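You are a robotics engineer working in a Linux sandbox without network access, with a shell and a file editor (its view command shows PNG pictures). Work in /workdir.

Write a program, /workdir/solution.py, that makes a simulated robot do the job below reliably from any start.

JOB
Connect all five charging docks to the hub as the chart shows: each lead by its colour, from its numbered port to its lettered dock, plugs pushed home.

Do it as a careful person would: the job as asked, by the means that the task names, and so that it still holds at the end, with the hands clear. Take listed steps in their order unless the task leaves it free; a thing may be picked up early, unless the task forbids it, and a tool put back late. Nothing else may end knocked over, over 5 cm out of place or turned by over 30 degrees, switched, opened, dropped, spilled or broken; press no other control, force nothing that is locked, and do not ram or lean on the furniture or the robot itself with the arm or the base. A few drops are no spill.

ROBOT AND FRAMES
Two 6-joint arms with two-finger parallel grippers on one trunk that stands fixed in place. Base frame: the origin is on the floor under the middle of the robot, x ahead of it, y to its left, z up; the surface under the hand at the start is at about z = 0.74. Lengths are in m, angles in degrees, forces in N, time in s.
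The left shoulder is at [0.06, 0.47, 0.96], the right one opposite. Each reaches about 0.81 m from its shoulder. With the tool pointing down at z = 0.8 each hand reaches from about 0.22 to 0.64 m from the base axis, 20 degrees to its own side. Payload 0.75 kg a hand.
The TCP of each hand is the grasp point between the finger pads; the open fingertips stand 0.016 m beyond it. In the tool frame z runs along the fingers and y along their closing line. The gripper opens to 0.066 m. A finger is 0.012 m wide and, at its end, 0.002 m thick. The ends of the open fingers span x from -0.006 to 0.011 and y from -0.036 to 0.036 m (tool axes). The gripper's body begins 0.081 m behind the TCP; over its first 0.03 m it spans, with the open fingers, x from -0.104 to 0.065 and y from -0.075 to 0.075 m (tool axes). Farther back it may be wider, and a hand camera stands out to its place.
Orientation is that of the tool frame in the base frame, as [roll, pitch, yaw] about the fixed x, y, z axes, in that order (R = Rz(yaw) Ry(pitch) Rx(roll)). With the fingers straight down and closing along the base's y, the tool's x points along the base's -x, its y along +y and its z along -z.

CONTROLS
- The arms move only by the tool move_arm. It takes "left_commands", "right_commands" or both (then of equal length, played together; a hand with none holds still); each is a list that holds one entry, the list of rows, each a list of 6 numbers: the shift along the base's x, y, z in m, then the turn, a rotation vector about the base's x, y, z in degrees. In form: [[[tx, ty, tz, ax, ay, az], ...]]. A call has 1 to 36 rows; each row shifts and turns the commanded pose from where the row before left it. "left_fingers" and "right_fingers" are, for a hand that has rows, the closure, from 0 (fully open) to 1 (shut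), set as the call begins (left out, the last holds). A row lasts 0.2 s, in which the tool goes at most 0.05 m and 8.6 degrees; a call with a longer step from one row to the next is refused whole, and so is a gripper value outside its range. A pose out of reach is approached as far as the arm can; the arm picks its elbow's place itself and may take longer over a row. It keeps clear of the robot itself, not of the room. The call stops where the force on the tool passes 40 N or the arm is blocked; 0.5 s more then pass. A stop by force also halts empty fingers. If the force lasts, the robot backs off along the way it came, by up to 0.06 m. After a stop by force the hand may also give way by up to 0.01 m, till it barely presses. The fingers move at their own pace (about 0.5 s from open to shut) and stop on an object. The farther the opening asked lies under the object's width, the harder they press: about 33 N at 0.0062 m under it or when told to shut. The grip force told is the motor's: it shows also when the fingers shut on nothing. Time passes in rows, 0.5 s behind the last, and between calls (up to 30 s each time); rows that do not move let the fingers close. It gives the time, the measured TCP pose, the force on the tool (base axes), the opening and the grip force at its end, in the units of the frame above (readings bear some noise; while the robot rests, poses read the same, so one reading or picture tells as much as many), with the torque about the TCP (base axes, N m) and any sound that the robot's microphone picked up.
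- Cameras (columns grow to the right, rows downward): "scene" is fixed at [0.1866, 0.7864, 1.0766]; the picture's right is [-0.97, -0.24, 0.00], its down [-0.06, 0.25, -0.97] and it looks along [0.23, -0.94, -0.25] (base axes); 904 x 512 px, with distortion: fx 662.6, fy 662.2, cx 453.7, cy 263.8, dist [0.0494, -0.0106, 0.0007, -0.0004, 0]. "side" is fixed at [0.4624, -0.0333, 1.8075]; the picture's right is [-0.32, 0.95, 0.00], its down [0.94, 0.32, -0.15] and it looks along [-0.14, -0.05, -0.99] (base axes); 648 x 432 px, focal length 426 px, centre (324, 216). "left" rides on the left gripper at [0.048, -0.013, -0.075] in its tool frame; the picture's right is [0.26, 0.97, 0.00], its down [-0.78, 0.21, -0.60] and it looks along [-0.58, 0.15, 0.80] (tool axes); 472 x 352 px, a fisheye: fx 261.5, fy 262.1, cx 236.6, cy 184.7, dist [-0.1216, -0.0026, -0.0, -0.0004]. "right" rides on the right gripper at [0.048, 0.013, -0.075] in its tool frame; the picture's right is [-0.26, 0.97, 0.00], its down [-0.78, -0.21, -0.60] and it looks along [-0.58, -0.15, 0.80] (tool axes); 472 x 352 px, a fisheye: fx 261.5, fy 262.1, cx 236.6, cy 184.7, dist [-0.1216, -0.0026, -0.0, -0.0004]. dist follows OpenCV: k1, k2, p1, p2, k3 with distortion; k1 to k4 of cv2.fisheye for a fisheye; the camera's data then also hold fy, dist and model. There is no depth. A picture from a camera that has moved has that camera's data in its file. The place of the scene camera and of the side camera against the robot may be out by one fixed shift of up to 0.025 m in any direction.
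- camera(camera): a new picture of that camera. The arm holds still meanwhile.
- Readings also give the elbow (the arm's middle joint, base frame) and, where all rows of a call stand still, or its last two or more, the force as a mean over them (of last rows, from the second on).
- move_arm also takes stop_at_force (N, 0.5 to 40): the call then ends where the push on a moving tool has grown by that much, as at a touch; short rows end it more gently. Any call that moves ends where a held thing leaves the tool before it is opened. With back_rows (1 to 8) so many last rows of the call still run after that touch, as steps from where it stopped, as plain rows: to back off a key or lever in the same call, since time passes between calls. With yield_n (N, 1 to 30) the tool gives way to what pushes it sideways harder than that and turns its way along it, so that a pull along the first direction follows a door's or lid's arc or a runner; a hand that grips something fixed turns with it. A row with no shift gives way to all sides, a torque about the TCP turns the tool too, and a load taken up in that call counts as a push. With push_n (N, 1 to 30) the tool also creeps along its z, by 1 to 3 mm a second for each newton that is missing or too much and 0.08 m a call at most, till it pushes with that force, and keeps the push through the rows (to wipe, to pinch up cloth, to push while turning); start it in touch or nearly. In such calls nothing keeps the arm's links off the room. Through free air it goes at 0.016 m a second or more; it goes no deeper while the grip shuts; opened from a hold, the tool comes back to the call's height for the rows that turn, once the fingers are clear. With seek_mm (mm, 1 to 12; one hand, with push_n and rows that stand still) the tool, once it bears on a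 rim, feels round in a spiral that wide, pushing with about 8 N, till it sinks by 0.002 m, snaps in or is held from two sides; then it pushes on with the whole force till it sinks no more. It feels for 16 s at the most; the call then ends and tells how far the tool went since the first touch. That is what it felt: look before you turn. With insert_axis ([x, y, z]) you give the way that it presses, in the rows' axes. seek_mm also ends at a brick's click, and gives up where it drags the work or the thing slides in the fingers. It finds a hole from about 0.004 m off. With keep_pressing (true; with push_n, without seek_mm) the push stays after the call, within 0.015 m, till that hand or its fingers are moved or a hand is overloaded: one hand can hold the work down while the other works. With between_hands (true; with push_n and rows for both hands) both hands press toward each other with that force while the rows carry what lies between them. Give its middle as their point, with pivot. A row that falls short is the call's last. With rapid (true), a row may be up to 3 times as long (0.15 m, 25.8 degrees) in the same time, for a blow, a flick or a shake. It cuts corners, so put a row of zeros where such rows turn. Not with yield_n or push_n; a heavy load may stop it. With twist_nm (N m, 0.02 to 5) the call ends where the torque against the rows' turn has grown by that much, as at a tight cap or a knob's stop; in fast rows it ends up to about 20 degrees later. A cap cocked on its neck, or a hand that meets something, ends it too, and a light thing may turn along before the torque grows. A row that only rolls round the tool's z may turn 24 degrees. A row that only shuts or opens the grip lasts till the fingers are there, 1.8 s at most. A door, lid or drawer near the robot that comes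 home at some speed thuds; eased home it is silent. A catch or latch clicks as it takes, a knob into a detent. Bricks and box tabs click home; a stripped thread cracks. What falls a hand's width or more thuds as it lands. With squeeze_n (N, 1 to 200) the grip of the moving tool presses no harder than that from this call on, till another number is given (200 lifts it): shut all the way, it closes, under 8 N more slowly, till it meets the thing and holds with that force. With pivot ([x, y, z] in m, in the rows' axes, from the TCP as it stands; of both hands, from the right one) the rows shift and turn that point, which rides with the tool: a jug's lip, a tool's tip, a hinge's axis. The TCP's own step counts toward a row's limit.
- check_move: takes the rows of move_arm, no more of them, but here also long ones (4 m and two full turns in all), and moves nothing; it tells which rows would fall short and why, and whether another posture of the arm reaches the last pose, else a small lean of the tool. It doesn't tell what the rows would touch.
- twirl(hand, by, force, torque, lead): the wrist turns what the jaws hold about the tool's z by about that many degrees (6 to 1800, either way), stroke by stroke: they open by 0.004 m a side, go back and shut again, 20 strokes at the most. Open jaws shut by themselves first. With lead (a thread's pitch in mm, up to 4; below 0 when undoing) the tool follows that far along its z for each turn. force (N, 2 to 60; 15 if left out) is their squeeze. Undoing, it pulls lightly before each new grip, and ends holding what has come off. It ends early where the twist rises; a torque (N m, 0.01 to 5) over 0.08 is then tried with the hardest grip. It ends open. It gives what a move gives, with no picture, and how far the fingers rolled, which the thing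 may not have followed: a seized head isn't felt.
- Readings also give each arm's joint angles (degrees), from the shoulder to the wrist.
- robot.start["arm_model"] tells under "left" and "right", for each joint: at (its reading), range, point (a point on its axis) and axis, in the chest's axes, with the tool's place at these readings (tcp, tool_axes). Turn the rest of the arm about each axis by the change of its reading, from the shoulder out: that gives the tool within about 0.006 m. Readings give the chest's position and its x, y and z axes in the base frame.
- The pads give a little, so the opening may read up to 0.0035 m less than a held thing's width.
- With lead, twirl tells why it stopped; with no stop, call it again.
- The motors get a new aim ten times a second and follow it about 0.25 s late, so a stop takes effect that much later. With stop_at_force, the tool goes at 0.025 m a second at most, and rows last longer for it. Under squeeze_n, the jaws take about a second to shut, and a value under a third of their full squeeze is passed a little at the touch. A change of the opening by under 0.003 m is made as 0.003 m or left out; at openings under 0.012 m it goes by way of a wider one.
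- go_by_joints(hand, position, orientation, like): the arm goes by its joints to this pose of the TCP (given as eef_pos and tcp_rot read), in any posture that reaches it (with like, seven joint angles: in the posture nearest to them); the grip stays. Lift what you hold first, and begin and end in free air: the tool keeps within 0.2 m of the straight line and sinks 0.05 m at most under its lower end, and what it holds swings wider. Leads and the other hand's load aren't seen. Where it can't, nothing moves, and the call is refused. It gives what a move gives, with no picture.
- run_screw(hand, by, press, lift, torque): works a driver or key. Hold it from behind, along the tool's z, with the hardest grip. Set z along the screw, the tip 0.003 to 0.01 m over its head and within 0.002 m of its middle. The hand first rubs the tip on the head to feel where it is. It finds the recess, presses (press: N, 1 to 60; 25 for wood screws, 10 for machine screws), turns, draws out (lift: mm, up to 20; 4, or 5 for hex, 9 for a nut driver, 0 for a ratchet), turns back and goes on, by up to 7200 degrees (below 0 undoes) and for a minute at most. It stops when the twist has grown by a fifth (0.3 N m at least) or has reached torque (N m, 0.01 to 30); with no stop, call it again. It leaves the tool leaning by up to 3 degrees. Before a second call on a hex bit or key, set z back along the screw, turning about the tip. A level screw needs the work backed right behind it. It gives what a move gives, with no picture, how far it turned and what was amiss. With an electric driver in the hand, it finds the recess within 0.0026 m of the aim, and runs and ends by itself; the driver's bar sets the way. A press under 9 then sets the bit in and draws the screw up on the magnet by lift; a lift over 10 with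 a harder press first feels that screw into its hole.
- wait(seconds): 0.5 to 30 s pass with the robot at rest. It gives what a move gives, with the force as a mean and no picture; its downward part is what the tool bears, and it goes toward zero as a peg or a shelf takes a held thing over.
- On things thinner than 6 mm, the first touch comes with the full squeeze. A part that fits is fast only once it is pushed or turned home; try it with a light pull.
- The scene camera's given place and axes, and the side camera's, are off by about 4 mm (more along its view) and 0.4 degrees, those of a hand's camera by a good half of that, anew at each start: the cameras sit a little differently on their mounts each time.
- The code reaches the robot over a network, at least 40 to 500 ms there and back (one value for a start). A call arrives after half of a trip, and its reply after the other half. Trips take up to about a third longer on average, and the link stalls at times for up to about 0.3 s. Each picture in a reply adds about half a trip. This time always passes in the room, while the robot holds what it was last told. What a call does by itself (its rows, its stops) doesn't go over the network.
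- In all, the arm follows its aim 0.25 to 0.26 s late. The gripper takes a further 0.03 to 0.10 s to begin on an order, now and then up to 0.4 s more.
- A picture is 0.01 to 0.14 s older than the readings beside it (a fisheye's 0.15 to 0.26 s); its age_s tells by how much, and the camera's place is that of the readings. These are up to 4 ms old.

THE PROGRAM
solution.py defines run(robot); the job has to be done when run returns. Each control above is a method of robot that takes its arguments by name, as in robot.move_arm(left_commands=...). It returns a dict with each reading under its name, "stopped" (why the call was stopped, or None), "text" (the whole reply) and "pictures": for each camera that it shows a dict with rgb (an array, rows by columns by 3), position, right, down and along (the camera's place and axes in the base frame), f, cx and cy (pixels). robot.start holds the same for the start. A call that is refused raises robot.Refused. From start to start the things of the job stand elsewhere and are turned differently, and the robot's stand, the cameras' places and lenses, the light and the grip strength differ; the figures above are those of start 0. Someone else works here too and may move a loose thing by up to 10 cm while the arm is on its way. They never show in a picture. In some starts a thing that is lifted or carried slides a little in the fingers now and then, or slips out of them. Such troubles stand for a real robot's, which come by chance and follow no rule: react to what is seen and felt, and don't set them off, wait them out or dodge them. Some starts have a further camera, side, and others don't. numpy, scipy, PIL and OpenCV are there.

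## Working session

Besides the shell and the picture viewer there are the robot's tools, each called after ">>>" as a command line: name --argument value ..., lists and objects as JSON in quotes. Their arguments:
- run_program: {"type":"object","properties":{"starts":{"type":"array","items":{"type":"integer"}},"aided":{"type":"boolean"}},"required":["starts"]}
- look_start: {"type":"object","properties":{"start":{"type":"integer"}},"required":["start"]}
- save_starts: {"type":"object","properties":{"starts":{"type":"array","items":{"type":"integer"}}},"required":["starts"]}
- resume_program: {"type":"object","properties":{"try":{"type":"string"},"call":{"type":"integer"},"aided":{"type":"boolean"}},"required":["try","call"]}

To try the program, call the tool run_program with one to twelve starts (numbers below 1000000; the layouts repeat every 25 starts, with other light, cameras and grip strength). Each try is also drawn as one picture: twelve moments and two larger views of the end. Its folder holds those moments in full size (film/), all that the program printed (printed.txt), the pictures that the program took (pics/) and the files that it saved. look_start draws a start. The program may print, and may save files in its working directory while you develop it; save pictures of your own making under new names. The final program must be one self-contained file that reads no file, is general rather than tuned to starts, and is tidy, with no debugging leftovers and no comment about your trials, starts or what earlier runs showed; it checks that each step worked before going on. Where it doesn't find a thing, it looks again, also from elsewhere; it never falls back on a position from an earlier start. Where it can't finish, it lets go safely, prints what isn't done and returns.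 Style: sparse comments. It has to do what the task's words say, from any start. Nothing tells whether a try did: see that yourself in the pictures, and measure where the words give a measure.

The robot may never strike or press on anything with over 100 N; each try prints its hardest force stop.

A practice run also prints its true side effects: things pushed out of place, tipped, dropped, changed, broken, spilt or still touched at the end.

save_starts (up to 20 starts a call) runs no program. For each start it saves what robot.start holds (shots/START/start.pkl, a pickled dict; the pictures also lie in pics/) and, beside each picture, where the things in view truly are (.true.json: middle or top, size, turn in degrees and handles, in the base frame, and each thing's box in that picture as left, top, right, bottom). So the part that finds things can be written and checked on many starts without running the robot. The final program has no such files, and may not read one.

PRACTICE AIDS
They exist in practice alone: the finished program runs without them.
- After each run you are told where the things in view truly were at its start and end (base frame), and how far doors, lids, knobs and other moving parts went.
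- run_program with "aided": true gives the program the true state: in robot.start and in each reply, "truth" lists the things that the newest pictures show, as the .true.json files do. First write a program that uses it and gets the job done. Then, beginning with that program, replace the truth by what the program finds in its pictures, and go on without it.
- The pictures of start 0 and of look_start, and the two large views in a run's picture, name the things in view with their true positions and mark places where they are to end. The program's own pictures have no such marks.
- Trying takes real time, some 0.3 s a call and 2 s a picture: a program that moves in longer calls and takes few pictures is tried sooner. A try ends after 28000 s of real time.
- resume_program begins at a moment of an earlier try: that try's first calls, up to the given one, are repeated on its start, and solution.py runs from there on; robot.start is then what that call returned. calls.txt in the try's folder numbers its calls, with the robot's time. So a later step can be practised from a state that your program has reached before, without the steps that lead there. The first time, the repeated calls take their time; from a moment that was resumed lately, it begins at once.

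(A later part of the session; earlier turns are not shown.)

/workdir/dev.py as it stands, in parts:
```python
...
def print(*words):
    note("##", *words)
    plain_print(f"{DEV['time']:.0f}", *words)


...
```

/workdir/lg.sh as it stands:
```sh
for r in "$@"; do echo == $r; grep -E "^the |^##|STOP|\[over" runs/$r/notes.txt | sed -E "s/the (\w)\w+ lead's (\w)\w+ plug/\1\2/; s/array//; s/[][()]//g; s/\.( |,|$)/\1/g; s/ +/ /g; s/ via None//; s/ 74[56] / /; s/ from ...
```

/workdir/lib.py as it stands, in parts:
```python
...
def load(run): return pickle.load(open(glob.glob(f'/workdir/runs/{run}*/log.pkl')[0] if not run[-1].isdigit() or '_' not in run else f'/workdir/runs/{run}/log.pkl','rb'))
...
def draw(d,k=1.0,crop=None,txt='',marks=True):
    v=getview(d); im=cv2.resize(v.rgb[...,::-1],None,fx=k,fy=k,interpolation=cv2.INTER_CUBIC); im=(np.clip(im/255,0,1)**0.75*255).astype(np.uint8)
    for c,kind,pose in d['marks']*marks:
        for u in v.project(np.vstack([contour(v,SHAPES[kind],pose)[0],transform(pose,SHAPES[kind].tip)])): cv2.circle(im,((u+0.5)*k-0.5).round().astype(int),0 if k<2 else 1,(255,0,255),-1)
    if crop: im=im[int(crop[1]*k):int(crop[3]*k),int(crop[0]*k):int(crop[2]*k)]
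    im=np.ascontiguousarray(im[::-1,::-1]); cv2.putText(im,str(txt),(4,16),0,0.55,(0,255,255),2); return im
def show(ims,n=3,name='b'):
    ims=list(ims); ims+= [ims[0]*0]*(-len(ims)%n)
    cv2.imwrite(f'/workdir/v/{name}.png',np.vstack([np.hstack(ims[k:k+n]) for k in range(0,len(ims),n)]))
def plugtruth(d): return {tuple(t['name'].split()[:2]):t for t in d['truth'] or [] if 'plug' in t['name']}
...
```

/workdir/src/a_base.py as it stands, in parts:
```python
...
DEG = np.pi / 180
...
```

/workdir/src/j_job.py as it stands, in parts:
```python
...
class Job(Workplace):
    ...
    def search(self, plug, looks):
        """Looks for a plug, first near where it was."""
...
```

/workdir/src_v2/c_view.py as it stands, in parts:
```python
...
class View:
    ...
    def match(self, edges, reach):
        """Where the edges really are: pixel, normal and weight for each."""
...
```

```bash
cd /workdir; cat lib.py ov.py q1.py; bash lg.sh 017_start1; python3 ins2.py 017 r
```

```text
import pickle,time,sys,glob,re
for f in sorted(glob.glob('/workdir/src/[a-z]_*.py')): exec(compile(open(f).read(),f,'exec'))
np.set_printoptions(precision=1,suppress=True,linewidth=200)
def note(*a): pass
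def keep(*a): pass
def mark(*a): pass
class Rb: pass
OFF={0:-.05,1:-.05,16:-.05,23:-.05,9:-.1,10:.05,20:.05,12:.1,18:.1}
def load(run): return pickle.load(open(glob.glob(f'/workdir/runs/{run}*/log.pkl')[0] if not run[-1].isdigit() or '_' not in run else f'/workdir/runs/{run}/log.pkl','rb'))
def getview(d):
    v=View(d['pic'],d['mount']); v.free[v.cover(fingers(np.eye(4),d['width']),3)]=0; v.pose=d['pose']; v.tracked=d['tracked']; v.q=d['q']; return v
def draw(d,k=1.0,crop=None,txt='',marks=True):
    v=getview(d); im=cv2.resize(v.rgb[...,::-1],None,fx=k,fy=k,interpolation=cv2.INTER_CUBIC); im=(np.clip(im/255,0,1)**0.75*255).astype(np.uint8)
    for c,kind,pose in d['marks']*marks:
        for u in v.project(np.vstack([contour(v,SHAPES[kind],pose)[0],transform(pose,SHAPES[kind].tip)])): cv2.circle(im,((u+0.5)*k-0.5).round().astype(int),0 if k<2 else 1,(255,0,255),-1)
    if crop: im=im[int(crop[1]*k):int(crop[3]*k),int(crop[0]*k):int(crop[2]*k)]
    im=np.ascontiguousarray(im[::-1,::-1]); cv2.putText(im,str(txt),(4,16),0,0.55,(0,255,255),2); return im
def show(ims,n=3,name='b'):
    ims=list(ims); ims+= [ims[0]*0]*(-len(ims)%n)
    cv2.imwrite(f'/workdir/v/{name}.png',np.vstack([np.hstack(ims[k:k+n]) for k in range(0,len(ims),n)]))
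def plugtruth(d): return {tuple(t['name'].split()[:2]):t for t in d['truth'] or [] if 'plug' in t['name']}
def getplan(d):
    v=getview(d); pl=d['places']; st=[b+p for part,p in zip([Hub]+[Dock]*5,pl) for b in part.BODIES]; return Plan(v,pl[:,0].min(),st)
exec(open('/workdir/lib.py').read())
ims=[]
for a in sys.argv[2:]:
    run,idx=a.split(':'); D=load(run); O=D['over']
    for i in (range(len(O)) if idx=='all' else [int(i) for i in idx.split(',')]):
        pic=D['start']['pictures']['side']; P=np.moveaxis(np.mgrid[0.60:0.14:-0.0018,0.56:-0.56:-0.0018,0.745:0.746][...,0],0,-1)-pic['position']
        u=(P@pic['right'])/(P@pic['along'])*pic['f']+pic['cx']; v=(P@pic['down'])/(P@pic['along'])*pic['f']+pic['cy']
        im=cv2.remap(np.ascontiguousarray(O[i][...,::-1]),np.float32(u),np.float32(v),cv2.INTER_CUBIC); cv2.putText(im,f'{run[4:]}:{i}',(4,250),0,0.5,(0,255,255),2); im[:2]=0; im[:,:2]=0; ims.append(im)
show(ims,int(sys.argv[1]))
exec(open('/workdir/lib.py').read())
D=load(sys.argv[1]); key=tuple(sys.argv[2].split(','))
for i in map(int,sys.argv[3].split(',')):
    d=D['views'][i]; t=plugtruth(d).get(key); m=[p for c,k,p in d['marks'] if (c,k)==key]
    if i==int(sys.argv[3].split(',')[0]): print(t)
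    if t and m: p=m[-1]; print(i,'truth',np.array(t['centre'])*1000,t['yaw'],'tilt',t.get('tilt'),t.get('foot_top_z'),'est',p[:3,3]*1000,round(heading(p)/DEG,1),'pitch',round(np.arcsin(p[2,0])/DEG,1))
print(D['views'][i]['places']*1000)
== 017_start1

rr A L22 445 39 -16 via 432.6, 80 , 0 @0
yf 1 L34 463 -9 -32 @1
wf 5 R22 389 -218 0 via 432.6, -270 , 0 @2
yr C R22 415 -87 -27 @3
wf 5 R22 432 -270 -8 @4
bf 4 R8 444 -409 -21 via 432.6, -450 , 0 @5
wr E R15 387 -309 0 @6
rf 2 L22 467 128 -17 via 312.6, -20 , -23 @7
rf 2 L22 318 -24 -64 via 312.6, -60 , -30 @8
rf 2 R28 314 -61 -69 @9
gf 3 L15 430 217 -28 via 432.6, 240 , 0 @10
gr D L8 386 133 -29 via 292.6, 190 , -41 @11
rr A L22 417 72 12
## rr has to be taken another way
rr A L8 427 67 69 @12
gr D L8 290 192 -41 via 312.6, -20 , -51 @13
gf 3 L15 429 243 -25 via 312.6, 40 , 0 @14
gr D R22 312 -23 -16 via 312.6, -240 , -25 @15
gf 3 R22 316 40 -9 @16
gr D R22 311 -239 -28 @17
bf 4 R15 431 -452 -20 via 312.6, -170 , 57 @18
br B R8 412 -493 -20 via 312.6, -230 , 0 @19
bf 4 R22 311 -167 16 @20
br B R28 311 -232 11 via 312.6, 110 , 70 @21
br B R28 323 90 113 via 312.6, 70 , 70 @22
br B R40 315 65 111 via 312.6, 150 , 70 @23
## br cannot be taken up
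## not done: br is not home
## calls 519 time 859.2 cpu 70.3

 8 bBl8  n=1 y+0.0 z+0.2 x -1.7 -0.2 1.1 5.5*  dz -0.1 -0.3 -0.1  dy -0.3
 0 rAl8  n=1 y+0.2 z-0.4 x -0.4 0.7 6.6*  dz 0.1 0.0  dy 0.4
 1 rAl8  n=1 y+0.2 z+0.4 x -0.4 1.5 2.2 6.4*  dz -0.3 -0.1 0.0  dy 0.8
 0 wEr15 n=7 y+1.0 z-2.3 x -3.1 -3.1  dz 0.1  dy 0.1
 1 wEr15 n=1 y+0.0 z+0.1 x 0.4 3.1 7.4*  dz 0.0 0.0  dy -0.1
 0 bBl22 n=1 y-0.0 z-0.5 x -0.3 1.9 7.2*  dz -0.2 0.2  dy 0.7
18 bBl22 n=1 y-0.4 z+0.1 x -0.4 1.0 1.9 6.3*  dz 0.1 0.0 0.1  dy -0.1
 4 bBl22 n=1 y+0.6 z-0.6 x -0.1 1.1 2.4 8.1*  dz 0.1 -0.1 -0.3  dy 0.8
 5 bBl22 n=1 y+0.1 z-0.7 x -0.7 1.6 6.5*  dz 0.1 0.0  dy -0.4
 0 gDr22 n=1 y+0.3 z+0.3 x -1.8 -0.7 1.6 5.8*  dz -0.3 -0.4 0.0  dy 0.3
 1 gDr22 n=1 y-0.1 z-0.2 x -0.5 1.1 1.8 6.2*  dz 0.3 0.1 0.4  dy -0.2
18 gDr22 n=1 y+0.2 z-0.0 x -1.4 -0.2 1.5 6.4*  dz 0.2 0.2 0.5  dy 0.3
 4 gDr22 n=1 y+0.4 z-0.5 x -0.2 0.7 2.5 3.6 7.4*  dz -0.1 0.0 -0.2 -0.2  dy -0.1
 5 gDr22 n=1 y+0.6 z+0.5 x -1.2 1.3 1.9 5.9*  dz 0.1 0.2 0.3  dy -0.2
 8 gDr22 n=1 y+0.3 z-0.5 x -2.0 -1.2 0.7 1.9 2.4 5.9*  dz 0.1 -0.2 -0.2 -0.3 0.4  dy -0.6
18 rAl22 n=1 y-0.0 z-0.5 x -0.6 0.7 2.4 6.4*  dz -0.3 -0.4 -0.4  dy -0.3
 4 rAl22 n=1 y-0.2 z-0.3 x -0.5 0.6 2.4 6.7*  dz 0.0 0.0 0.1  dy 0.4
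 5 rAl22 n=1 y-0.5 z-0.5 x -1.7 -0.1 1.3 2.0 5.6*  dz 0.2 -0.3 -0.1 0.4  dy -0.1
 8 rAl22 n=1 y-0.3 z-0.0 x -1.6 -0.0 1.1 5.0*  dz 0.3 0.2 0.3  dy -0.1
18 wEr22 n=1 y+0.3 z+0.3 x -1.1 -0.2 1.8 5.5*  dz -0.2 -0.3 -0.2  dy 0.3
 4 wEr22 n=8F y-0.4 z-1.9 x -3.0 -2.9  dz 0.0  dy -0.2
 4 wEr22 n=6 y+1.7 z-1.5 x -2.9 -2.7  dz -0.1  dy -0.1
 5 wEr22 n=1 y+0.2 z-0.3 x -1.9 -1.0 1.1 5.6*  dz 0.1 0.1 0.2  dy 0.1
 8 wEr22 n=1 y-0.1 z+0.2 x -0.9 0.3 2.1 6.2*  dz 0.3 -0.1 0.3  dy -0.1
 0 yCr22 n=1 y+0.2 z-0.5 x -1.3 1.2 5.9*  dz 0.2 0.3  dy 0.0
 1 yCr22 n=1 y+0.0 z-0.4 x -0.2 1.4 3.5 8.4*  dz 0.0 -0.2 -0.3  dy 0.1
18 yCr22 n=1 y-0.0 z+0.1 x -1.1 0.4 3.2 7.3*  dz -0.2 -0.4 -0.3  dy 0.9
 4 yCr22 n=1 y+0.3 z+0.3 x -0.9 -0.3 1.6 6.2*  dz -0.2 -0.1 -0.2  dy -0.3
 5 yCr22 n=1 y+0.3 z+0.4 x -1.4 -0.7 1.4 6.0*  dz -0.1 0.0 -0.1  dy 0.1
 8 yCr22 n=1 y-0.0 z+0.8 x -1.5 1.0 2.3 6.6*  dz -0.3 -0.4 -0.6  dy -0.2
```

```bash
cd /workdir; grep -A60 "white lead's round plug E" runs/017_start0/notes.txt | grep -E "aim|touch|push|inspect|the " | cut -c1-130 | head -50; echo; grep -A150 "white lead's round plug E" runs/017_start4/notes.txt | grep -E "aim|touch|push 4|inspect|the " | cut -c1-130 | head -70
```

```text
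the white lead's round plug E right 15 from [ 384. -265.  746.] -19 via None
  inspect share 0.72 [ 1.4  0.   0.2  0.  -0.1 -0.1] w 10.6
  inspect share 0.75 [-0.  0.  0. -0.  0.  0.] w 10.6
  inspect share 0.69 [-0.4  0.1 -0.  -0.1  0.1  0.2] w 10.6
   aim [0. 0. 0.] tip [-4.7  1.1  0.2] lead [ 0.  -0.   0.5] 0.0
   touch [-3.2  1.1 -2.1]
    push 4 [-3.1  1.  -2.3] [-3.7  0.9  0.9]  
    push 12 [-3.1  1.1 -2.2] [-11.3   0.8  -0.3]  
  inspect share 0.62 [-0.1  0.  -0.  -0.   0.   0.1] w 10.6
   aim [0. 0. 0.] tip [-4.6  1.3  0.5] lead [ 0.  -0.4  1.2] 0.0
   touch [-3.1  1.9 -0.6]
    push 4 [-3.   1.9 -0.6] [-6.1  0.4  0.3]  
    push 12 [-2.9  1.8 -0.7] [-10.7   1.9   2.5]  
  inspect share 0.62 [-0.1  0.   0.  -0.   0.   0.2] w 10.6
   aim [ 0.  -0.2  0. ] tip [-3.8  0.   1.4] lead [ 0.  -1.1  1.4] 0.0
   touch [-2.6 -0.  -1.3]
    push 4 [-2.6 -0.  -1.3] [-6.8  1.   1. ]  
    push 12 [-2.5 -0.  -1.4] [-9.5  1.6 -0.6]  
  inspect share 0.64 [ 0.1 -0.  -0.  -0.   0.   0.3] w 10.6
   aim [ 0.  -0.2  0.5] tip [-4.3 -0.8  2.7] lead [ 0.  -1.1  1.8] 0.0
   touch [-2.6 -0.6  1.7]
    push 4 [-2.5 -0.6  1.7] [-6.1  0.6  3.4]  
    push 12 [-2.5 -0.6  1.6] [-14.8   1.2   2.9]  
  inspect share 0.62 [-0.  -0.  -0.  -0.   0.   0.3] w 10.6
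   aim [0.  0.  0.2] tip [-3.9 -1.3  1.3] lead [ 0.  -1.   1.4] 0.0
   touch [-2.7 -1.3 -0.3]
    push 4 [-2.6 -1.3 -0.5] [-5.   1.6  3.2]  
    push 12 [-2.6 -1.3 -0.7] [-10.1   1.4   2.6]  
  inspect share 0.60 [-0.1  0.   0.  -0.1  0.1  0.4] w 10.6
   aim [0.  0.2 0.2] tip [-4.3  0.3  2.1] lead [ 0.  -0.6  1.6] 0.0
   touch [-3.3  0.9 -0.8]
    push 4 [-3.3  0.9 -1. ] [-5.   1.1  1.3]  
    push 12 [-3.2  0.9 -1.1] [-8.3  2.5  0.3]  
  inspect share 0.64 [-0.1 -0.  -0.  -0.   0.   0.2] w 10.6
   aim [0.  0.2 0.8] tip [-4.4  0.6  3.4] lead [ 0.  -0.8  2. ] 0.0
   touch [-1.9  0.3  2.7]
    push 4 [-0.5  0.3  3.5] [-7.5  0.2  1.8]  
    push 12 [1.8 0.6 3.1] [-15.3   0.9   4. ]  
    push 17 [2.8 0.6 3.2] [-19.8  -0.3   3.2]  
    push 21 [3.  0.6 3.1] [-20.9   2.1   3.8]  
    push 24 [6.6 0.3 2.7] [-21.3   2.1   0.7] SNAP 

the white lead's round plug E right 22 from [ 428. -242.  746.] 5 via None
  inspect share 0.69 [ 1.1  0.   0.1 -0.  -0.2 -0.6] w 10.7
  inspect share 0.48 [ 0.5  0.   0.   0.  -0.1 -0.6] w 10.7
  inspect share 0.62 [-0.  0.  0.  0.  0. -0.] w 10.7
   aim [0. 0. 0.] tip [-3.9  0.5 -0.2] lead [ 0.  -0.   0.5] 0.0
   touch [-3.  -0.  -1.8]
    push 4 [-3.  -0.4 -1.9] [-4.4  1.5  0.2]  
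  inspect share 0.48 [-0.2  0.  -0.   0.1  0.2  0.5] w 10.6
   aim [0. 0. 0.] tip [-3.5  1.6  0.4] lead [0.  0.  1.1] 0.0
   touch [-3.4  1.3 -3.1]
    push 4 [-3.4  1.2 -3. ] [-5.5  1.1 -0.6]  
  inspect share 0.49 [-0.1  0.  -0.1  0.   0.3  0.8] w 10.6
   aim [0. 0. 0.] tip [-4.4  0.8  2.3] lead [ 0.  -0.4  1.8] 0.0
   touch [-2.3  0.3  1.5]
    push 4 [-2.2  0.3  1.4] [-13.3  -0.3   9.6]  
  inspect share 0.49 [-0.2  0.  -0.   0.   0.2  0.7] w 10.6
   aim [ 0.   0.  -0.2] tip [-3.2 -0.3  1.3] lead [ 0.  -0.5  1.3] 0.0
   touch [-3.  -0.2  1.1]
    push 4 [-3.  -0.2  0.9] [-9.1 -0.2  7. ]  
  inspect share 0.49 [-0.6  0.  -0.   0.1  0.1  0.5] w 10.6
   aim [0. 0. 0.] tip [-4.6  0.2  0.9] lead [ 0.  -0.5  0.8] 0.0
   touch [-3.  -0.1 -3. ]
    push 4 [-2.9 -0.4 -3.2] [-4.6  1.2  0.7]  
  inspect share 0.48 [-0.3  0.  -0.   0.   0.2  0.6] w 10.6
   aim [ 0.   0.  -0.5] tip [-3.8  1.  -0. ] lead [ 0.  -0.4  1.5] 0.0
   touch [-2.9  0.3 -2.6]
    push 4 [-2.9  0.2 -2.7] [-5.2  0.7  0.3]  
  inspect share 0.51 [-0.   0.  -0.   0.   0.3  0.8] w 10.6
   aim [ 0.   0.  -0.8] tip [-4.4  0.8  0.8] lead [ 0.  -0.5  2.2] 0.0
   touch [-2.   0.   1.2]
    push 4 [-2.   0.   1.2] [-8.5  0.3  4.4]  
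  inspect share 0.49 [-0.   0.  -0.   0.   0.3  0.8] w 10.6
   aim [ 0.   0.  -0.5] tip [-3.9 -1.1  0.8] lead [ 0.  -0.5  1.5] 0.0
   touch [-2.8 -0.5 -1.5]
    push 4 [-2.8 -0.6 -1.6] [-5.3  0.9  1.2]  
## the white lead's round plug does not go into its socket
the white lead's round plug E right 22 from [ 427. -242.  746.] -25 via None
  inspect share 0.69 [ 1.4 -0.1  0.4  0.  -0.7 -0.6] w 10.6
  inspect share 0.53 [ 0.9 -0.   0.3  0.  -0.1 -0.3] w 10.6
  inspect share 0.62 [ 0.  0. -0.  0.  0. -0.] w 10.6
   aim [0. 0. 0.] tip [-6.   1.1 -0.2] lead [ 0.  -0.   0.5] 0.0
   touch [-2.9  1.8 -1.7]
    push 4 [-2.9  1.7 -1.5] [-3.3  0.2 -1.4]  
  inspect share 0.50 [ 0.1  0.  -0.  -0.   0.2  0.6] w 10.6
   aim [0. 0. 0.] tip [-4.2  0.9  0.7] lead [ 0.  -0.6  1.1] 0.0
   touch [-2.7  1.  -1.5]
    push 4 [-2.6  1.  -2.2] [-4.2  1.1  1.9]  
  inspect share 0.55 [-0.2  0.1 -0.1 -0.   0.2  0.9] w 10.6
   aim [0.  0.  0.2] tip [-3.   0.3  2.1] lead [ 0.  -1.   1.6] 0.0
   touch [-2.8  0.3  1.4]
    push 4 [-2.8  0.3  1.4] [-11.3  -0.3   6.4]  
  inspect share 0.55 [-0.5  0.  -0.1  0.1  0.1  0.6] w 10.6
   aim [ 0.  -0.2 -0.2] tip [-4.8  1.2  0.8] lead [ 0.  -1.1  1.2] 0.0
   touch [-3.6  1.3 -2.6]
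    push 4 [-3.4  1.1 -3. ] [-4.6  1.   1.9]  
  inspect share 0.54 [-0.5 -0.  -0.   0.1  0.1  0.5] w 10.6
   aim [ 0.  -0.2 -0.2] tip [-3.7 -0.6  1.6] lead [ 0.  -1.6  1.9] 0.0
   touch [-2.8 -0.3 -0.8]
    push 4 [-2.9 -0.1 -0.7] [-6.5  0.2  3.7]  
  inspect share 0.46 [-0.6 -0.  -0.1 -0.  -0.1 -0.1] w 10.6
   aim [0.  0.5 0.2] tip [-4.3  0.4  0.8] lead [ 0.  -1.6  2.1] 0.0
   touch [-1.7  0.5  1.8]
    push 4 [-1.2  0.4  1.9] [-4.8  0.2  1. ]  
the red lead's flat plug 2 left 22 from [462. 145. 745.] -13 via None
  inspect share 0.94 [-0.2 -0.   0.1 -0.2 -0.2  0.6] w 15.8
  inspect share 0.89 [-0.1 -0.   0.1 -0.  -0.4  0.5] w 15.8
  inspect share 0.89 [-0.1 -0.   0.1  0.1 -0.4  0.6] w 15.8
   aim [0. 0. 0.] tip [-3.8  2.4 -1.1] lead [0.  0.9 0.5] 1.0
   touch [-1.5  0.3 -0.4]
    push 4 [-0.2 -0.2 -0.5] [ 0.8 -6.8  3.5]  
```

```bash
cd /workdir; python3 ov.py 2 017_start1:17,19,20,21,22,23
```

```text
(no output)
```

View /workdir/v/b.png

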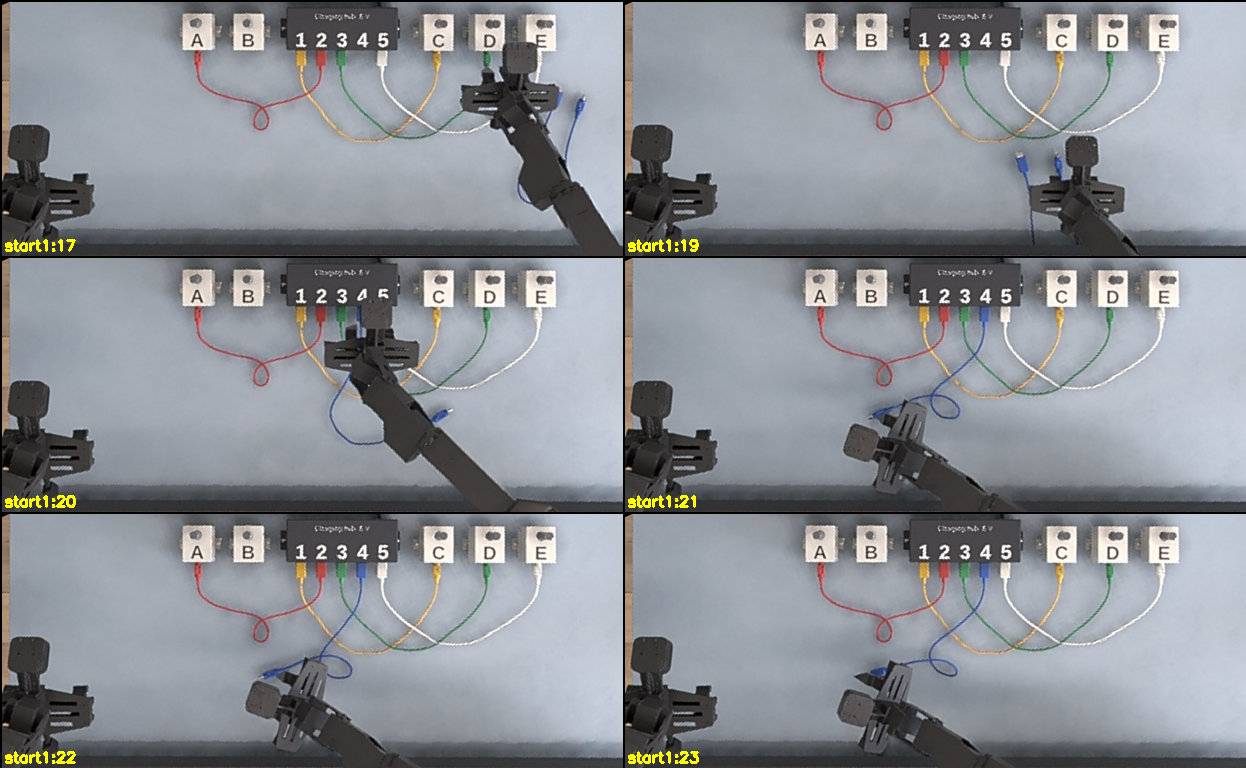

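```bash
cd /workdir; for s in 0 4 1 5 8 18; do echo start $s; grep -A40 "white lead's round plug E.*None" runs/017_start$s/notes.txt | grep -E "\[view" | head -5 | tr '\n' ' ' | sed 's/  */ /g'; V=$(grep -A40 "white lead's round plug E.*None" runs/017_start$s/notes.txt | grep -E "\[view" | head -6 | tail -4| awk '{print $2}' | paste -sd,); echo; python3 q1.py 017_start$s white,round $V | tail -n +2 | cut -c1-200; done
```

```text
start 0
 [view 43 call 158 t 214 right fit 0.69] [view 44 call 160 t 216 right fit 0.61] [view 45 call 165 t 222 right fit 0.70] [view 46 call 167 t 225 right fit 0.61] [view 47 call 169 t 227 right fit 0.73] 
45 truth [ 369. -262.  793.] -126.0 tilt 90 [0.787, 0.799] est [ 368.2 -258.8  792.7] -35.6 pitch 0.0
46 truth [ 477. -399.  776.] -90.0 tilt 90 [0.77, 0.783] est [ 474.9 -396.   777.7] 0.2 pitch 6.5
47 truth [ 493. -403.  771.] -91.0 tilt 84 [0.762, 0.78] est [ 491.4 -400.2  771.8] 0.3 pitch -0.2
48 truth [ 493. -403.  774.] -91.0 tilt 84 [0.765, 0.783] est [ 491.8 -400.4  774.8] 0.1 pitch 0.2
[[ 523.3  -53.   740. ]
 [ 522.8  111.5  740. ]
 [ 522.9  201.6  740. ]
 [ 523.1 -222.9  740. ]
 [ 523.3 -312.9  740. ]
 [ 523.2 -402.4  740. ]]
start 4
 [view 43 call 152 t 190 right fit 0.77] [view 44 call 154 t 193 right fit 0.54] [view 45 call 159 t 198 right fit 0.54] [view 46 call 161 t 201 right fit 0.60] [view 47 call 163 t 203 right fit 0.66] 
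45 truth [ 415. -231.  792.] -115.0 tilt 90 [0.786, 0.798] est [ 410.8 -231.2  791.8] -24.5 pitch 0.0
46 truth [ 477. -350.  778.] -90.0 tilt 90 [0.772, 0.784] est [ 471.8 -350.4  777.6] -0.1 pitch -0.4
47 truth [ 494. -353.  774.] -90.0 tilt 90 [0.768, 0.78] est [ 489.8 -352.7  775.3] 0.5 pitch 4.5
48 truth [ 492. -355.  772.] -90.0 tilt 86 [0.765, 0.78] est [ 487.3 -355.4  773.6] 0.6 pitch 0.1
[[ 521.2   -5.5  740. ]
 [ 520.5  159.   740. ]
 [ 520.5  248.9  740. ]
 [ 520.7 -175.5  740. ]
 [ 520.7 -265.6  740. ]
 [ 520.8 -355.3  740. ]]
start 1
 [view 43 call 152 t 252 right fit 0.64] [view 44 call 154 t 256 right fit 0.64] [view 45 call 160 t 264 right fit 0.60] [view 46 call 162 t 268 right fit 0.69] [view 47 call 164 t 271 right fit 0.71] 
45 truth [ 379. -294.  793.] -128.0 tilt 89 [0.787, 0.8] est [ 375.4 -299.3  792.1] -38.0 pitch 0.3
46 truth [ 473. -400.  776.] -90.0 tilt 88 [0.769, 0.783] est [ 469.2 -404.6  774.9] -0.1 pitch -0.6
47 truth [ 491. -402.  774.] -90.0 tilt 89 [0.767, 0.781] est [ 486.3 -406.4  772.3] 0.1 pitch -0.1
48 truth [ 511. -405.  774.] -90.0 tilt 89 [0.768, 0.781] est [ 506.  -409.2  772.5] -0.2 pitch 0.0
[[ 520.2  -59.5  740. ]
 [ 519.8  105.   740. ]
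 [ 519.9  195.   740. ]
 [ 519.6 -229.9  740. ]
 [ 519.6 -319.5  740. ]
 [ 519.5 -409.1  740. ]]
start 5
 [view 53 call 188 t 287 right fit 0.51] [view 54 call 190 t 289 right fit 0.40] [view 55 call 195 t 296 right fit 0.46] [view 56 call 197 t 300 right fit 0.59] [view 57 call 199 t 303 right fit 0.63] 
55 truth [ 315. -143.  791.] -161.0 tilt 92 [0.785, 0.798] est [ 319.  -141.2  790.3] -70.0 pitch 0.3
56 truth [ 477. -351.  777.] -91.0 tilt 92 [0.77, 0.783] est [ 479.5 -349.7  775.8] -0.2 pitch -0.2
57 truth [ 495. -354.  775.] -90.0 tilt 92 [0.768, 0.782] est [ 498.9 -353.   774.2] -0.6 pitch 0.9
58 truth [ 511. -355.  773.] -89.0 tilt 92 [0.766, 0.78] est [ 514.  -354.6  772.4] 0.1 pitch 0.1
[[ 529.    -4.3  740. ]
 [ 528.6  160.5  740. ]
 [ 528.7  250.7  740. ]
 [ 528.7 -174.2  740. ]
 [ 528.9 -264.2  740. ]
 [ 529.  -354.2  740. ]]
start 8
 [view 58 call 204 t 282 right fit 0.59] [view 59 call 206 t 283 right fit 0.52] [view 60 call 211 t 289 right fit 0.67] [view 61 call 213 t 292 right fit 0.57] [view 62 call 215 t 294 right fit 0.62] 
60 truth [ 401. -247.  791.] -121.0 tilt 90 [0.784, 0.797] est [ 404.8 -248.3  790.5] -31.4 pitch -0.3
61 truth [ 476. -348.  775.] -90.0 tilt 90 [0.769, 0.782] est [ 478.1 -348.8  774.7] 0.6 pitch 0.4
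62 truth [ 492. -352.  773.] -90.0 tilt 90 [0.767, 0.78] est [ 495.1 -353.5  772.6] 0.1 pitch 0.3
63 truth [ 511. -355.  774.] -90.0 tilt 91 [0.767, 0.78] est [ 513.1 -356.5  772.6] -0.3 pitch 0.2
[[ 527.5   -6.1  740. ]
 [ 527.2  159.   740. ]
 [ 527.5 -176.1  740. ]
 [ 527.3  249.4  740. ]
 [ 527.9 -266.4  740. ]
 [ 528.  -356.2  740. ]]
start 18
 [view 115 call 414 t 559 right fit 0.60] [view 116 call 416 t 563 right fit 0.59] [view 117 call 418 t 566 right fit 0.64] [view 118 call 420 t 568 right fit 0.56] [view 119 call 425 t 573 right fit 0.59] 
117 truth [ 448. -145.  746.] -78.0 tilt 90 [0.739, 0.753] est [ 451.2 -145.3  747.1] 11.9 pitch -0.1
118 truth [ 448. -145.  746.] -78.0 tilt 90 [0.739, 0.753] est [ 450.7 -145.4  747.1] 12.1 pitch -0.7
119 truth [ 429. -147.  792.] -78.0 tilt 90 [0.785, 0.8] est [ 433.3 -147.5  791.7] 12.4 pitch -0.2
120 truth [ 477. -251.  775.] -90.0 tilt 90 [0.768, 0.783] est [ 481.7 -251.5  774.6] -0.2 pitch -0.3
[[ 529.7   94.9  740. ]
 [ 529.8 -165.9  740. ]
 [ 529.   260.2  740. ]
 [ 529.5  -75.7  740. ]
 [ 529.   349.7  740. ]
 [ 530.  -256.4  740. ]]
```

```bash
cd /workdir; grep -h "wide" runs/01[5-7]*/notes.txt | wc -l; grep -H "wide" runs/017*/notes.txt | sed 's/runs.017_//; s/.notes.txt//' | awk '{ if ($4-$3>0.1) print }' | head -20
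cat > v1.py <<'E'
exec(open('/workdir/lib.py').read())
ims=[]
for a in sys.argv[1:]:
    run,idx=a.split(':'); D=load(run)
    for i in idx.split(','):
        d=D['views'][int(i)]
        ims+= [draw(d,2.5,(170,120,310,300),f'{run[4:]}:{i}',m) for m in (True,False)]
show(ims,4)
E
python3 v1.py 017_start0:45,46 017_start4:46,47
```

```text
127
start0:  wide 0.60 0.75 [ 1.   0.2  2.  -0.1 -6.5  0.3]
start1:  wide 0.55 0.87 [ 1.7 -0.2 -3.1  0.   1.7  0.1]
start1:  wide 0.54 0.67 [ 0.5 -0.1 -2.5 -0.   0.1 -0.1]
start18:  wide 0.33 0.89 [-1.7 -0.1 -4.9  0.4  1.2  0.3]
start18:  wide 0.48 0.61 [-1.   0.1  0.8 -0.  -5.3  1.3]
start18:  wide 0.50 0.70 [-0.8 -0.   0.7  0.1 -5.8  1.2]
start18:  wide 0.54 0.95 [ 0.7  0.2 -4.6 -0.   0.6 -0.4]
start4:  wide 0.53 0.65 [-0.5  0.2  3.   0.1 -9.2  2.2]
start4:  wide 0.46 0.62 [ 0.9  0.3  1.6  0.  -4.4  0. ]
start4:  wide 0.53 0.64 [-0.1  0.2  1.7  0.   0.  -0.5]
start4:  wide 0.43 0.62 [-0.   0.3  2.9 -0.1 -5.6 -0. ]
start4:  wide 0.35 0.69 [ 0.2 -0.  -2.7 -0.   2.7  0.1]
start5:  wide 0.47 0.85 [-0.2 -0.1 -2.7 -0.   0.8  0. ]
start5:  wide 0.47 0.62 [ 3.8  0.3  0.7  0.  -1.7 -0.2]
```

View /workdir/v/b.png

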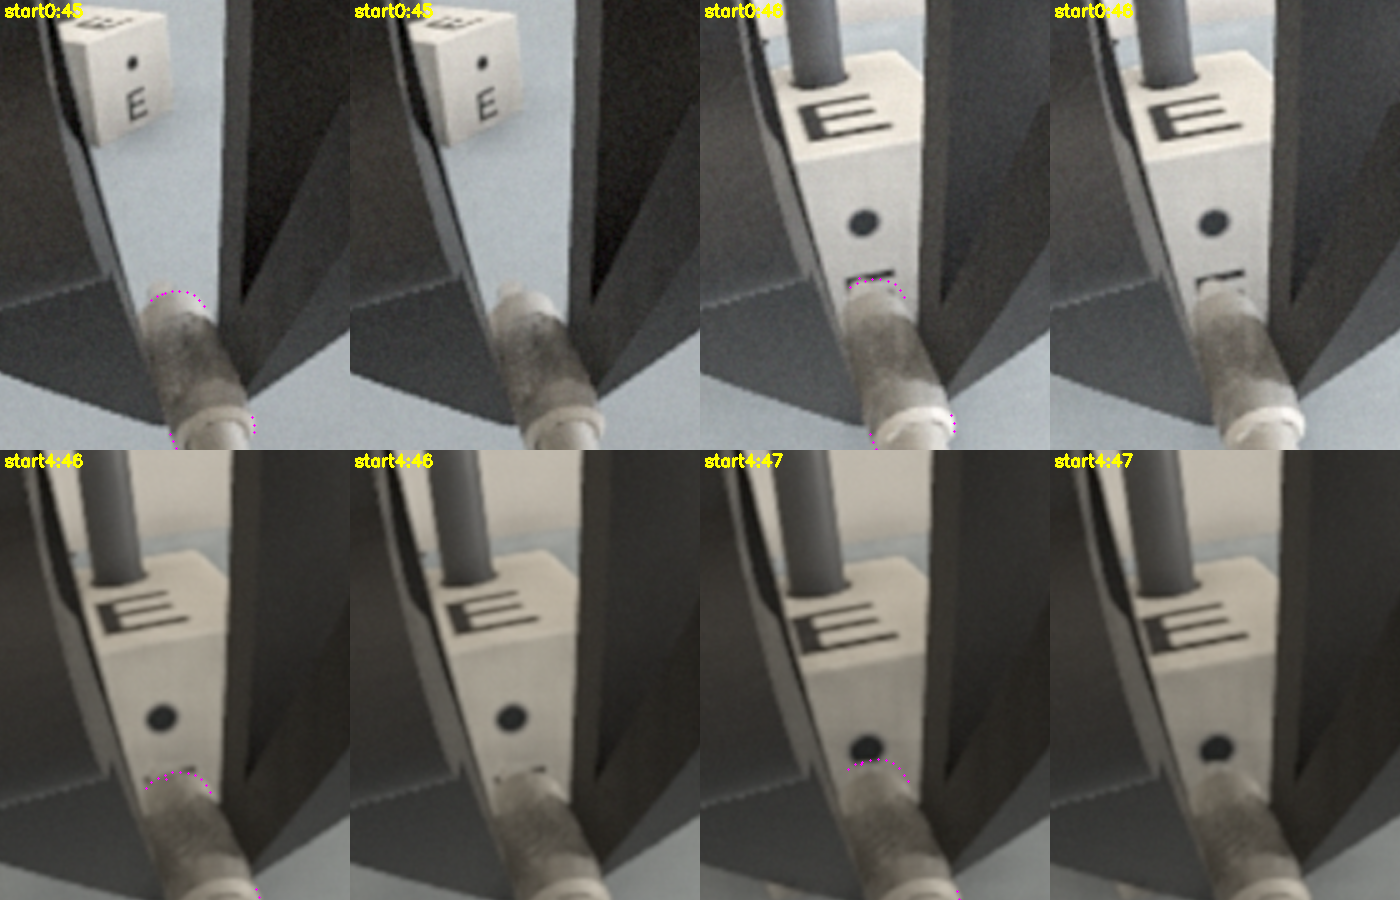

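```bash
cd /workdir; cat > w1.py <<'E'
exec(open('/workdir/lib.py').read())
for f in sorted(glob.glob(f'/workdir/runs/{sys.argv[1]}*/notes.txt')):
    D=None; run=f.split('/')[-2]
    for l in open(f):
        m=re.match(r"the (\w+) lead's (\w+) plug (\w) (\w+) (\d+) from",l)
        if m: key=(m[1],m[2]); n=0; hist=[]
        m=re.search(r'\[view (\d+)',l)
        if m: v=int(m[1])
        if l.startswith('  wide'):
            a,b=map(float,l.split()[1:3]); wide=l.strip() if b>a+0.15 else None
        if l.startswith('  inspect'):
            D=D or load(run); d=D['views'][v]; t=plugtruth(d).get(key); p=[p for c,k,p in d['marks'] if (c,k)==key][-1]
            if t: hist.append(f"({(p[2,3]-t['centre'][2])*1000:+.1f},{np.arcsin(p[2,0])/DEG-(t['tilt']-90):+.0f})")
            if 'wide' in dir() and wide: print(run[4:],key,'view',v,'nth',n,wide,' est-true (z,pitch):',*hist[-3:])
            wide=None; n+=1
E
python3 w1.py 017
```

```text
start1 ('yellow', 'round') view 28 nth 0 wide 0.55 0.87 [ 1.7 -0.2 -3.1  0.   1.7  0.1]  est-true (z,pitch): (-0.9,-2)
start18 ('blue', 'flat') view 97 nth 0 wide 0.33 0.89 [-1.7 -0.1 -4.9  0.4  1.2  0.3]  est-true (z,pitch): (-0.2,-1)
start18 ('white', 'flat') view 110 nth 1 wide 0.50 0.70 [-0.8 -0.   0.7  0.1 -5.8  1.2]  est-true (z,pitch): (+1.0,-1) (+0.8,+5)
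start18 ('green', 'round') view 125 nth 0 wide 0.54 0.95 [ 0.7  0.2 -4.6 -0.   0.6 -0.4]  est-true (z,pitch): (-1.4,-1)
start4 ('white', 'round') view 47 nth 2 wide 0.46 0.62 [ 0.9  0.3  1.6  0.  -4.4  0. ]  est-true (z,pitch): (-0.2,+0) (-0.4,-0) (+1.3,+4)
start4 ('white', 'round') view 61 nth 2 wide 0.43 0.62 [-0.   0.3  2.9 -0.1 -5.6 -0. ]  est-true (z,pitch): (-0.5,+0) (-1.3,-1) (+2.1,+5)
start4 ('blue', 'round') view 110 nth 0 wide 0.35 0.69 [ 0.2 -0.  -2.7 -0.   2.7  0.1]  est-true (z,pitch): (-0.5,-1)
start5 ('blue', 'round') view 40 nth 0 wide 0.47 0.85 [-0.2 -0.1 -2.7 -0.   0.8  0. ]  est-true (z,pitch): (+0.4,-1)
```

```bash
cd /workdir; for s in 0 4 5 8 18; do bash lg.sh 017_start$s | grep -E "^(==|b[rf] |g[rf] )" | tail -n 12 | sed 's/ @[0-9]*//; s/\.[0-9]//' | tr '\n' ';'; echo; done; cat r1.py
```

```text
gr D L22 392 199 8 via 435, 250 , 0;bf 4 R0 291 -382 20 via 315, -130 , 44;br B R8 382 -426 7 via 315, -200 , 0;bf 4 R22 312 -134 16;br B R22 316 -201 8 via 315, 110 , 70;br B R34 323 93 113 via 315, 150 , 70;br B L22 333 95 107;gr D L22 432 248 11 via 315, -20 , -47;gf 3 L15 383 288 4 via 315, 40 , 0;gr D R22 314 -20 -13 via 315, -240 , -24;gf 3 R22 315 39 -8;gr D R22 314 -241 -28;
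gr D L22 393 119 -7 via 314, 0 , -36;gf 3 L34 358 289 15;gr D R22 314 -1 -44;gr D R22 312 -28 -64;bf 4 R22 310 -360 -5 via 314, -80 , 45;br B R28 353 -404 -24 via 314, -150 , 0;bf 4 R22 310 -84 20;br B R40 318 -149 11 via 314, 160 , 70;br B L0 324 145 113 via 314, 120 , 70;br B R34 316 113 115 via 314, 80 , 70;br B L0 317 80 107 via 314, 200 , 70;br B L22 330 150 108;
bf 4 R22 379 -211 -17 via 285, -210 , 0;gr D L15 470 258 -24 via 445, 290 , -10;br B R22 303 -331 -24 via 325, -270 , 0;bf 4 R22 283 -209 0 via 325, -40 , 11;bf 4 R22 325 -38 15;br B R34 323 -269 0 via 325, 160 , 70;br B L22 334 146 113;gr D L15 443 288 -12 via 325, 90 , -69;gf 3 L22 509 338 -25 via 325, 180 , 0;gr D L28 321 94 -20 via 325, -110 , -28;gf 3 L40 326 181 -3;gr D R22 324 -112 -32;
gr D L15 442 242 -24 via 440, 290 , -6;bf 4 R8 318 -392 60 via 295, -170 , 63;br B R22 467 -400 44 via 320, -240 , 0;bf 4 R22 294 -171 25;br B R34 320 -239 15 via 320, 150 , 70;br B L0 330 139 111 via 320, 190 , 70;br B L8 341 124 108;gr D L22 438 290 -5 via 320, 70 , -64;gf 3 L22 484 316 3 via 320, 150 , 0;gr D L40 317 74 -17 via 295, -140 , -33;gf 3 L46 323 149 -7;gr D R22 295 -140 -37;
br B R22 386 -193 -9 via 324, -266.4, -8;bf 4 R22 399 -108 -3 via 284, -216.5, 0;bf 4 R22 284 -217 -3 via 284, -306.7, 0;bf 4 R22 289 -188 -8 via 284, -226.7, 0;gr D L0 283 313 -48 via 324, 93.8, -57;gf 3 L15 440 392 0;gr D L15 324 97 -60 via 324, -66.2, -70;gr D R22 325 -66 -72;bf 4 R22 404 -159 -32 via 324, 53.9, 32;br B R22 315 -258 -45 via 324, -6 , 0;bf 4 L22 321 55 19;br B L22 326 -3 13;
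exec(open('/workdir/p1.py').read().split("if __name__")[0])
job=fake(1); p=[q for q in job.plugs if (q.colour,q.kind)==('blue','round')][0]
ins=[e for e in job.inserters(p)]; print([(e.arm.side[0],round(e.pitch/DEG)) for e in ins])
H=range(-150,151,15); print('       ',*[f'{h:4d}' for h in H])
for x in (0.31,0.41):
  for y in (-0.2,-0.16,-0.12,-0.08,-0.04,0,0.04,0.08,0.12,0.16,0.2):
    row=[]
    for h in H:
        L=p.shape.lying(x,y,h*DEG); l=any(e.ease_at(L)>0.1 for e in ins); r=any(e.ease_at(L)>0.1 for e in job.errands(p) if e.arm.sign<0)
        row.append('  '+'.L'[l]+'.r'[r])
    print(f'{x*100:.0f} {y*100:4.0f}',*row)
```

```bash
cd /workdir; python3 r1.py
```

```text
[('l', 22), ('l', 28), ('l', 34), ('l', 15), ('l', 40), ('l', 8), ('l', 46)]
        -150 -135 -120 -105  -90  -75  -60  -45  -30  -15    0   15   30   45   60   75   90  105  120  135  150
31  -20   .r   ..   ..   .r   .r   .r   .r   .r   .r   .r   .r   .r   .r   .r   .r   .r   .r   .r   .r   .r   .r
31  -16   .r   ..   ..   .r   Lr   Lr   Lr   Lr   .r   .r   .r   .r   .r   .r   .r   .r   .r   .r   .r   .r   .r
31  -12   .r   ..   ..   Lr   Lr   Lr   Lr   Lr   Lr   .r   .r   .r   .r   .r   .r   .r   .r   .r   .r   .r   .r
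31   -8   .r   ..   L.   Lr   Lr   Lr   Lr   Lr   Lr   Lr   Lr   .r   .r   .r   .r   .r   .r   .r   .r   .r   .r
31   -4   Lr   Lr   L.   Lr   Lr   Lr   Lr   Lr   Lr   Lr   Lr   Lr   Lr   .r   .r   .r   .r   .r   .r   .r   .r
31    0   Lr   Lr   L.   Lr   Lr   Lr   Lr   Lr   Lr   Lr   Lr   Lr   Lr   Lr   Lr   Lr   Lr   .r   .r   Lr   Lr
31    4   L.   L.   L.   L.   L.   L.   Lr   Lr   Lr   Lr   Lr   Lr   Lr   Lr   Lr   Lr   Lr   Lr   .r   Lr   Lr
31    8   L.   L.   L.   L.   L.   L.   L.   L.   L.   L.   Lr   Lr   Lr   Lr   Lr   Lr   Lr   Lr   .r   ..   L.
31   12   L.   L.   L.   L.   L.   L.   L.   L.   L.   L.   L.   L.   Lr   Lr   Lr   Lr   Lr   Lr   ..   ..   L.
31   16   L.   L.   L.   L.   L.   L.   L.   L.   L.   L.   L.   L.   L.   Lr   Lr   Lr   Lr   L.   ..   ..   L.
31   20   L.   L.   L.   L.   L.   L.   L.   L.   L.   L.   L.   L.   L.   L.   L.   L.   L.   L.   ..   ..   L.
41  -20   ..   ..   .r   .r   .r   .r   .r   .r   .r   .r   .r   .r   .r   .r   .r   .r   .r   .r   .r   .r   .r
41  -16   ..   ..   .r   .r   .r   .r   .r   .r   .r   .r   .r   .r   .r   .r   .r   .r   .r   .r   .r   .r   .r
41  -12   .r   ..   .r   .r   .r   Lr   Lr   Lr   .r   .r   .r   .r   .r   .r   .r   .r   .r   .r   .r   .r   .r
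41   -8   .r   ..   ..   .r   Lr   Lr   Lr   Lr   Lr   Lr   .r   .r   .r   .r   .r   .r   .r   .r   .r   .r   .r
41   -4   .r   ..   ..   Lr   Lr   Lr   Lr   Lr   Lr   Lr   Lr   .r   .r   .r   .r   .r   .r   .r   .r   .r   .r
41    0   ..   ..   L.   L.   L.   L.   L.   L.   L.   Lr   Lr   Lr   .r   .r   .r   .r   .r   .r   .r   ..   ..
41    4   L.   L.   L.   L.   L.   L.   L.   L.   L.   L.   Lr   Lr   Lr   Lr   Lr   .r   .r   .r   ..   ..   ..
41    8   L.   L.   L.   L.   L.   L.   L.   L.   L.   L.   L.   Lr   Lr   Lr   Lr   Lr   Lr   L.   ..   ..   L.
41   12   L.   L.   L.   L.   L.   L.   L.   L.   L.   L.   L.   L.   L.   Lr   Lr   Lr   L.   L.   L.   ..   L.
41   16   L.   L.   L.   L.   L.   L.   L.   L.   L.   L.   L.   L.   L.   L.   L.   L.   L.   L.   L.   ..   ..
41   20   L.   L.   L.   L.   L.   L.   L.   L.   L.   L.   L.   L.   L.   L.   L.   L.   L.   L.   L.   ..   ..
```

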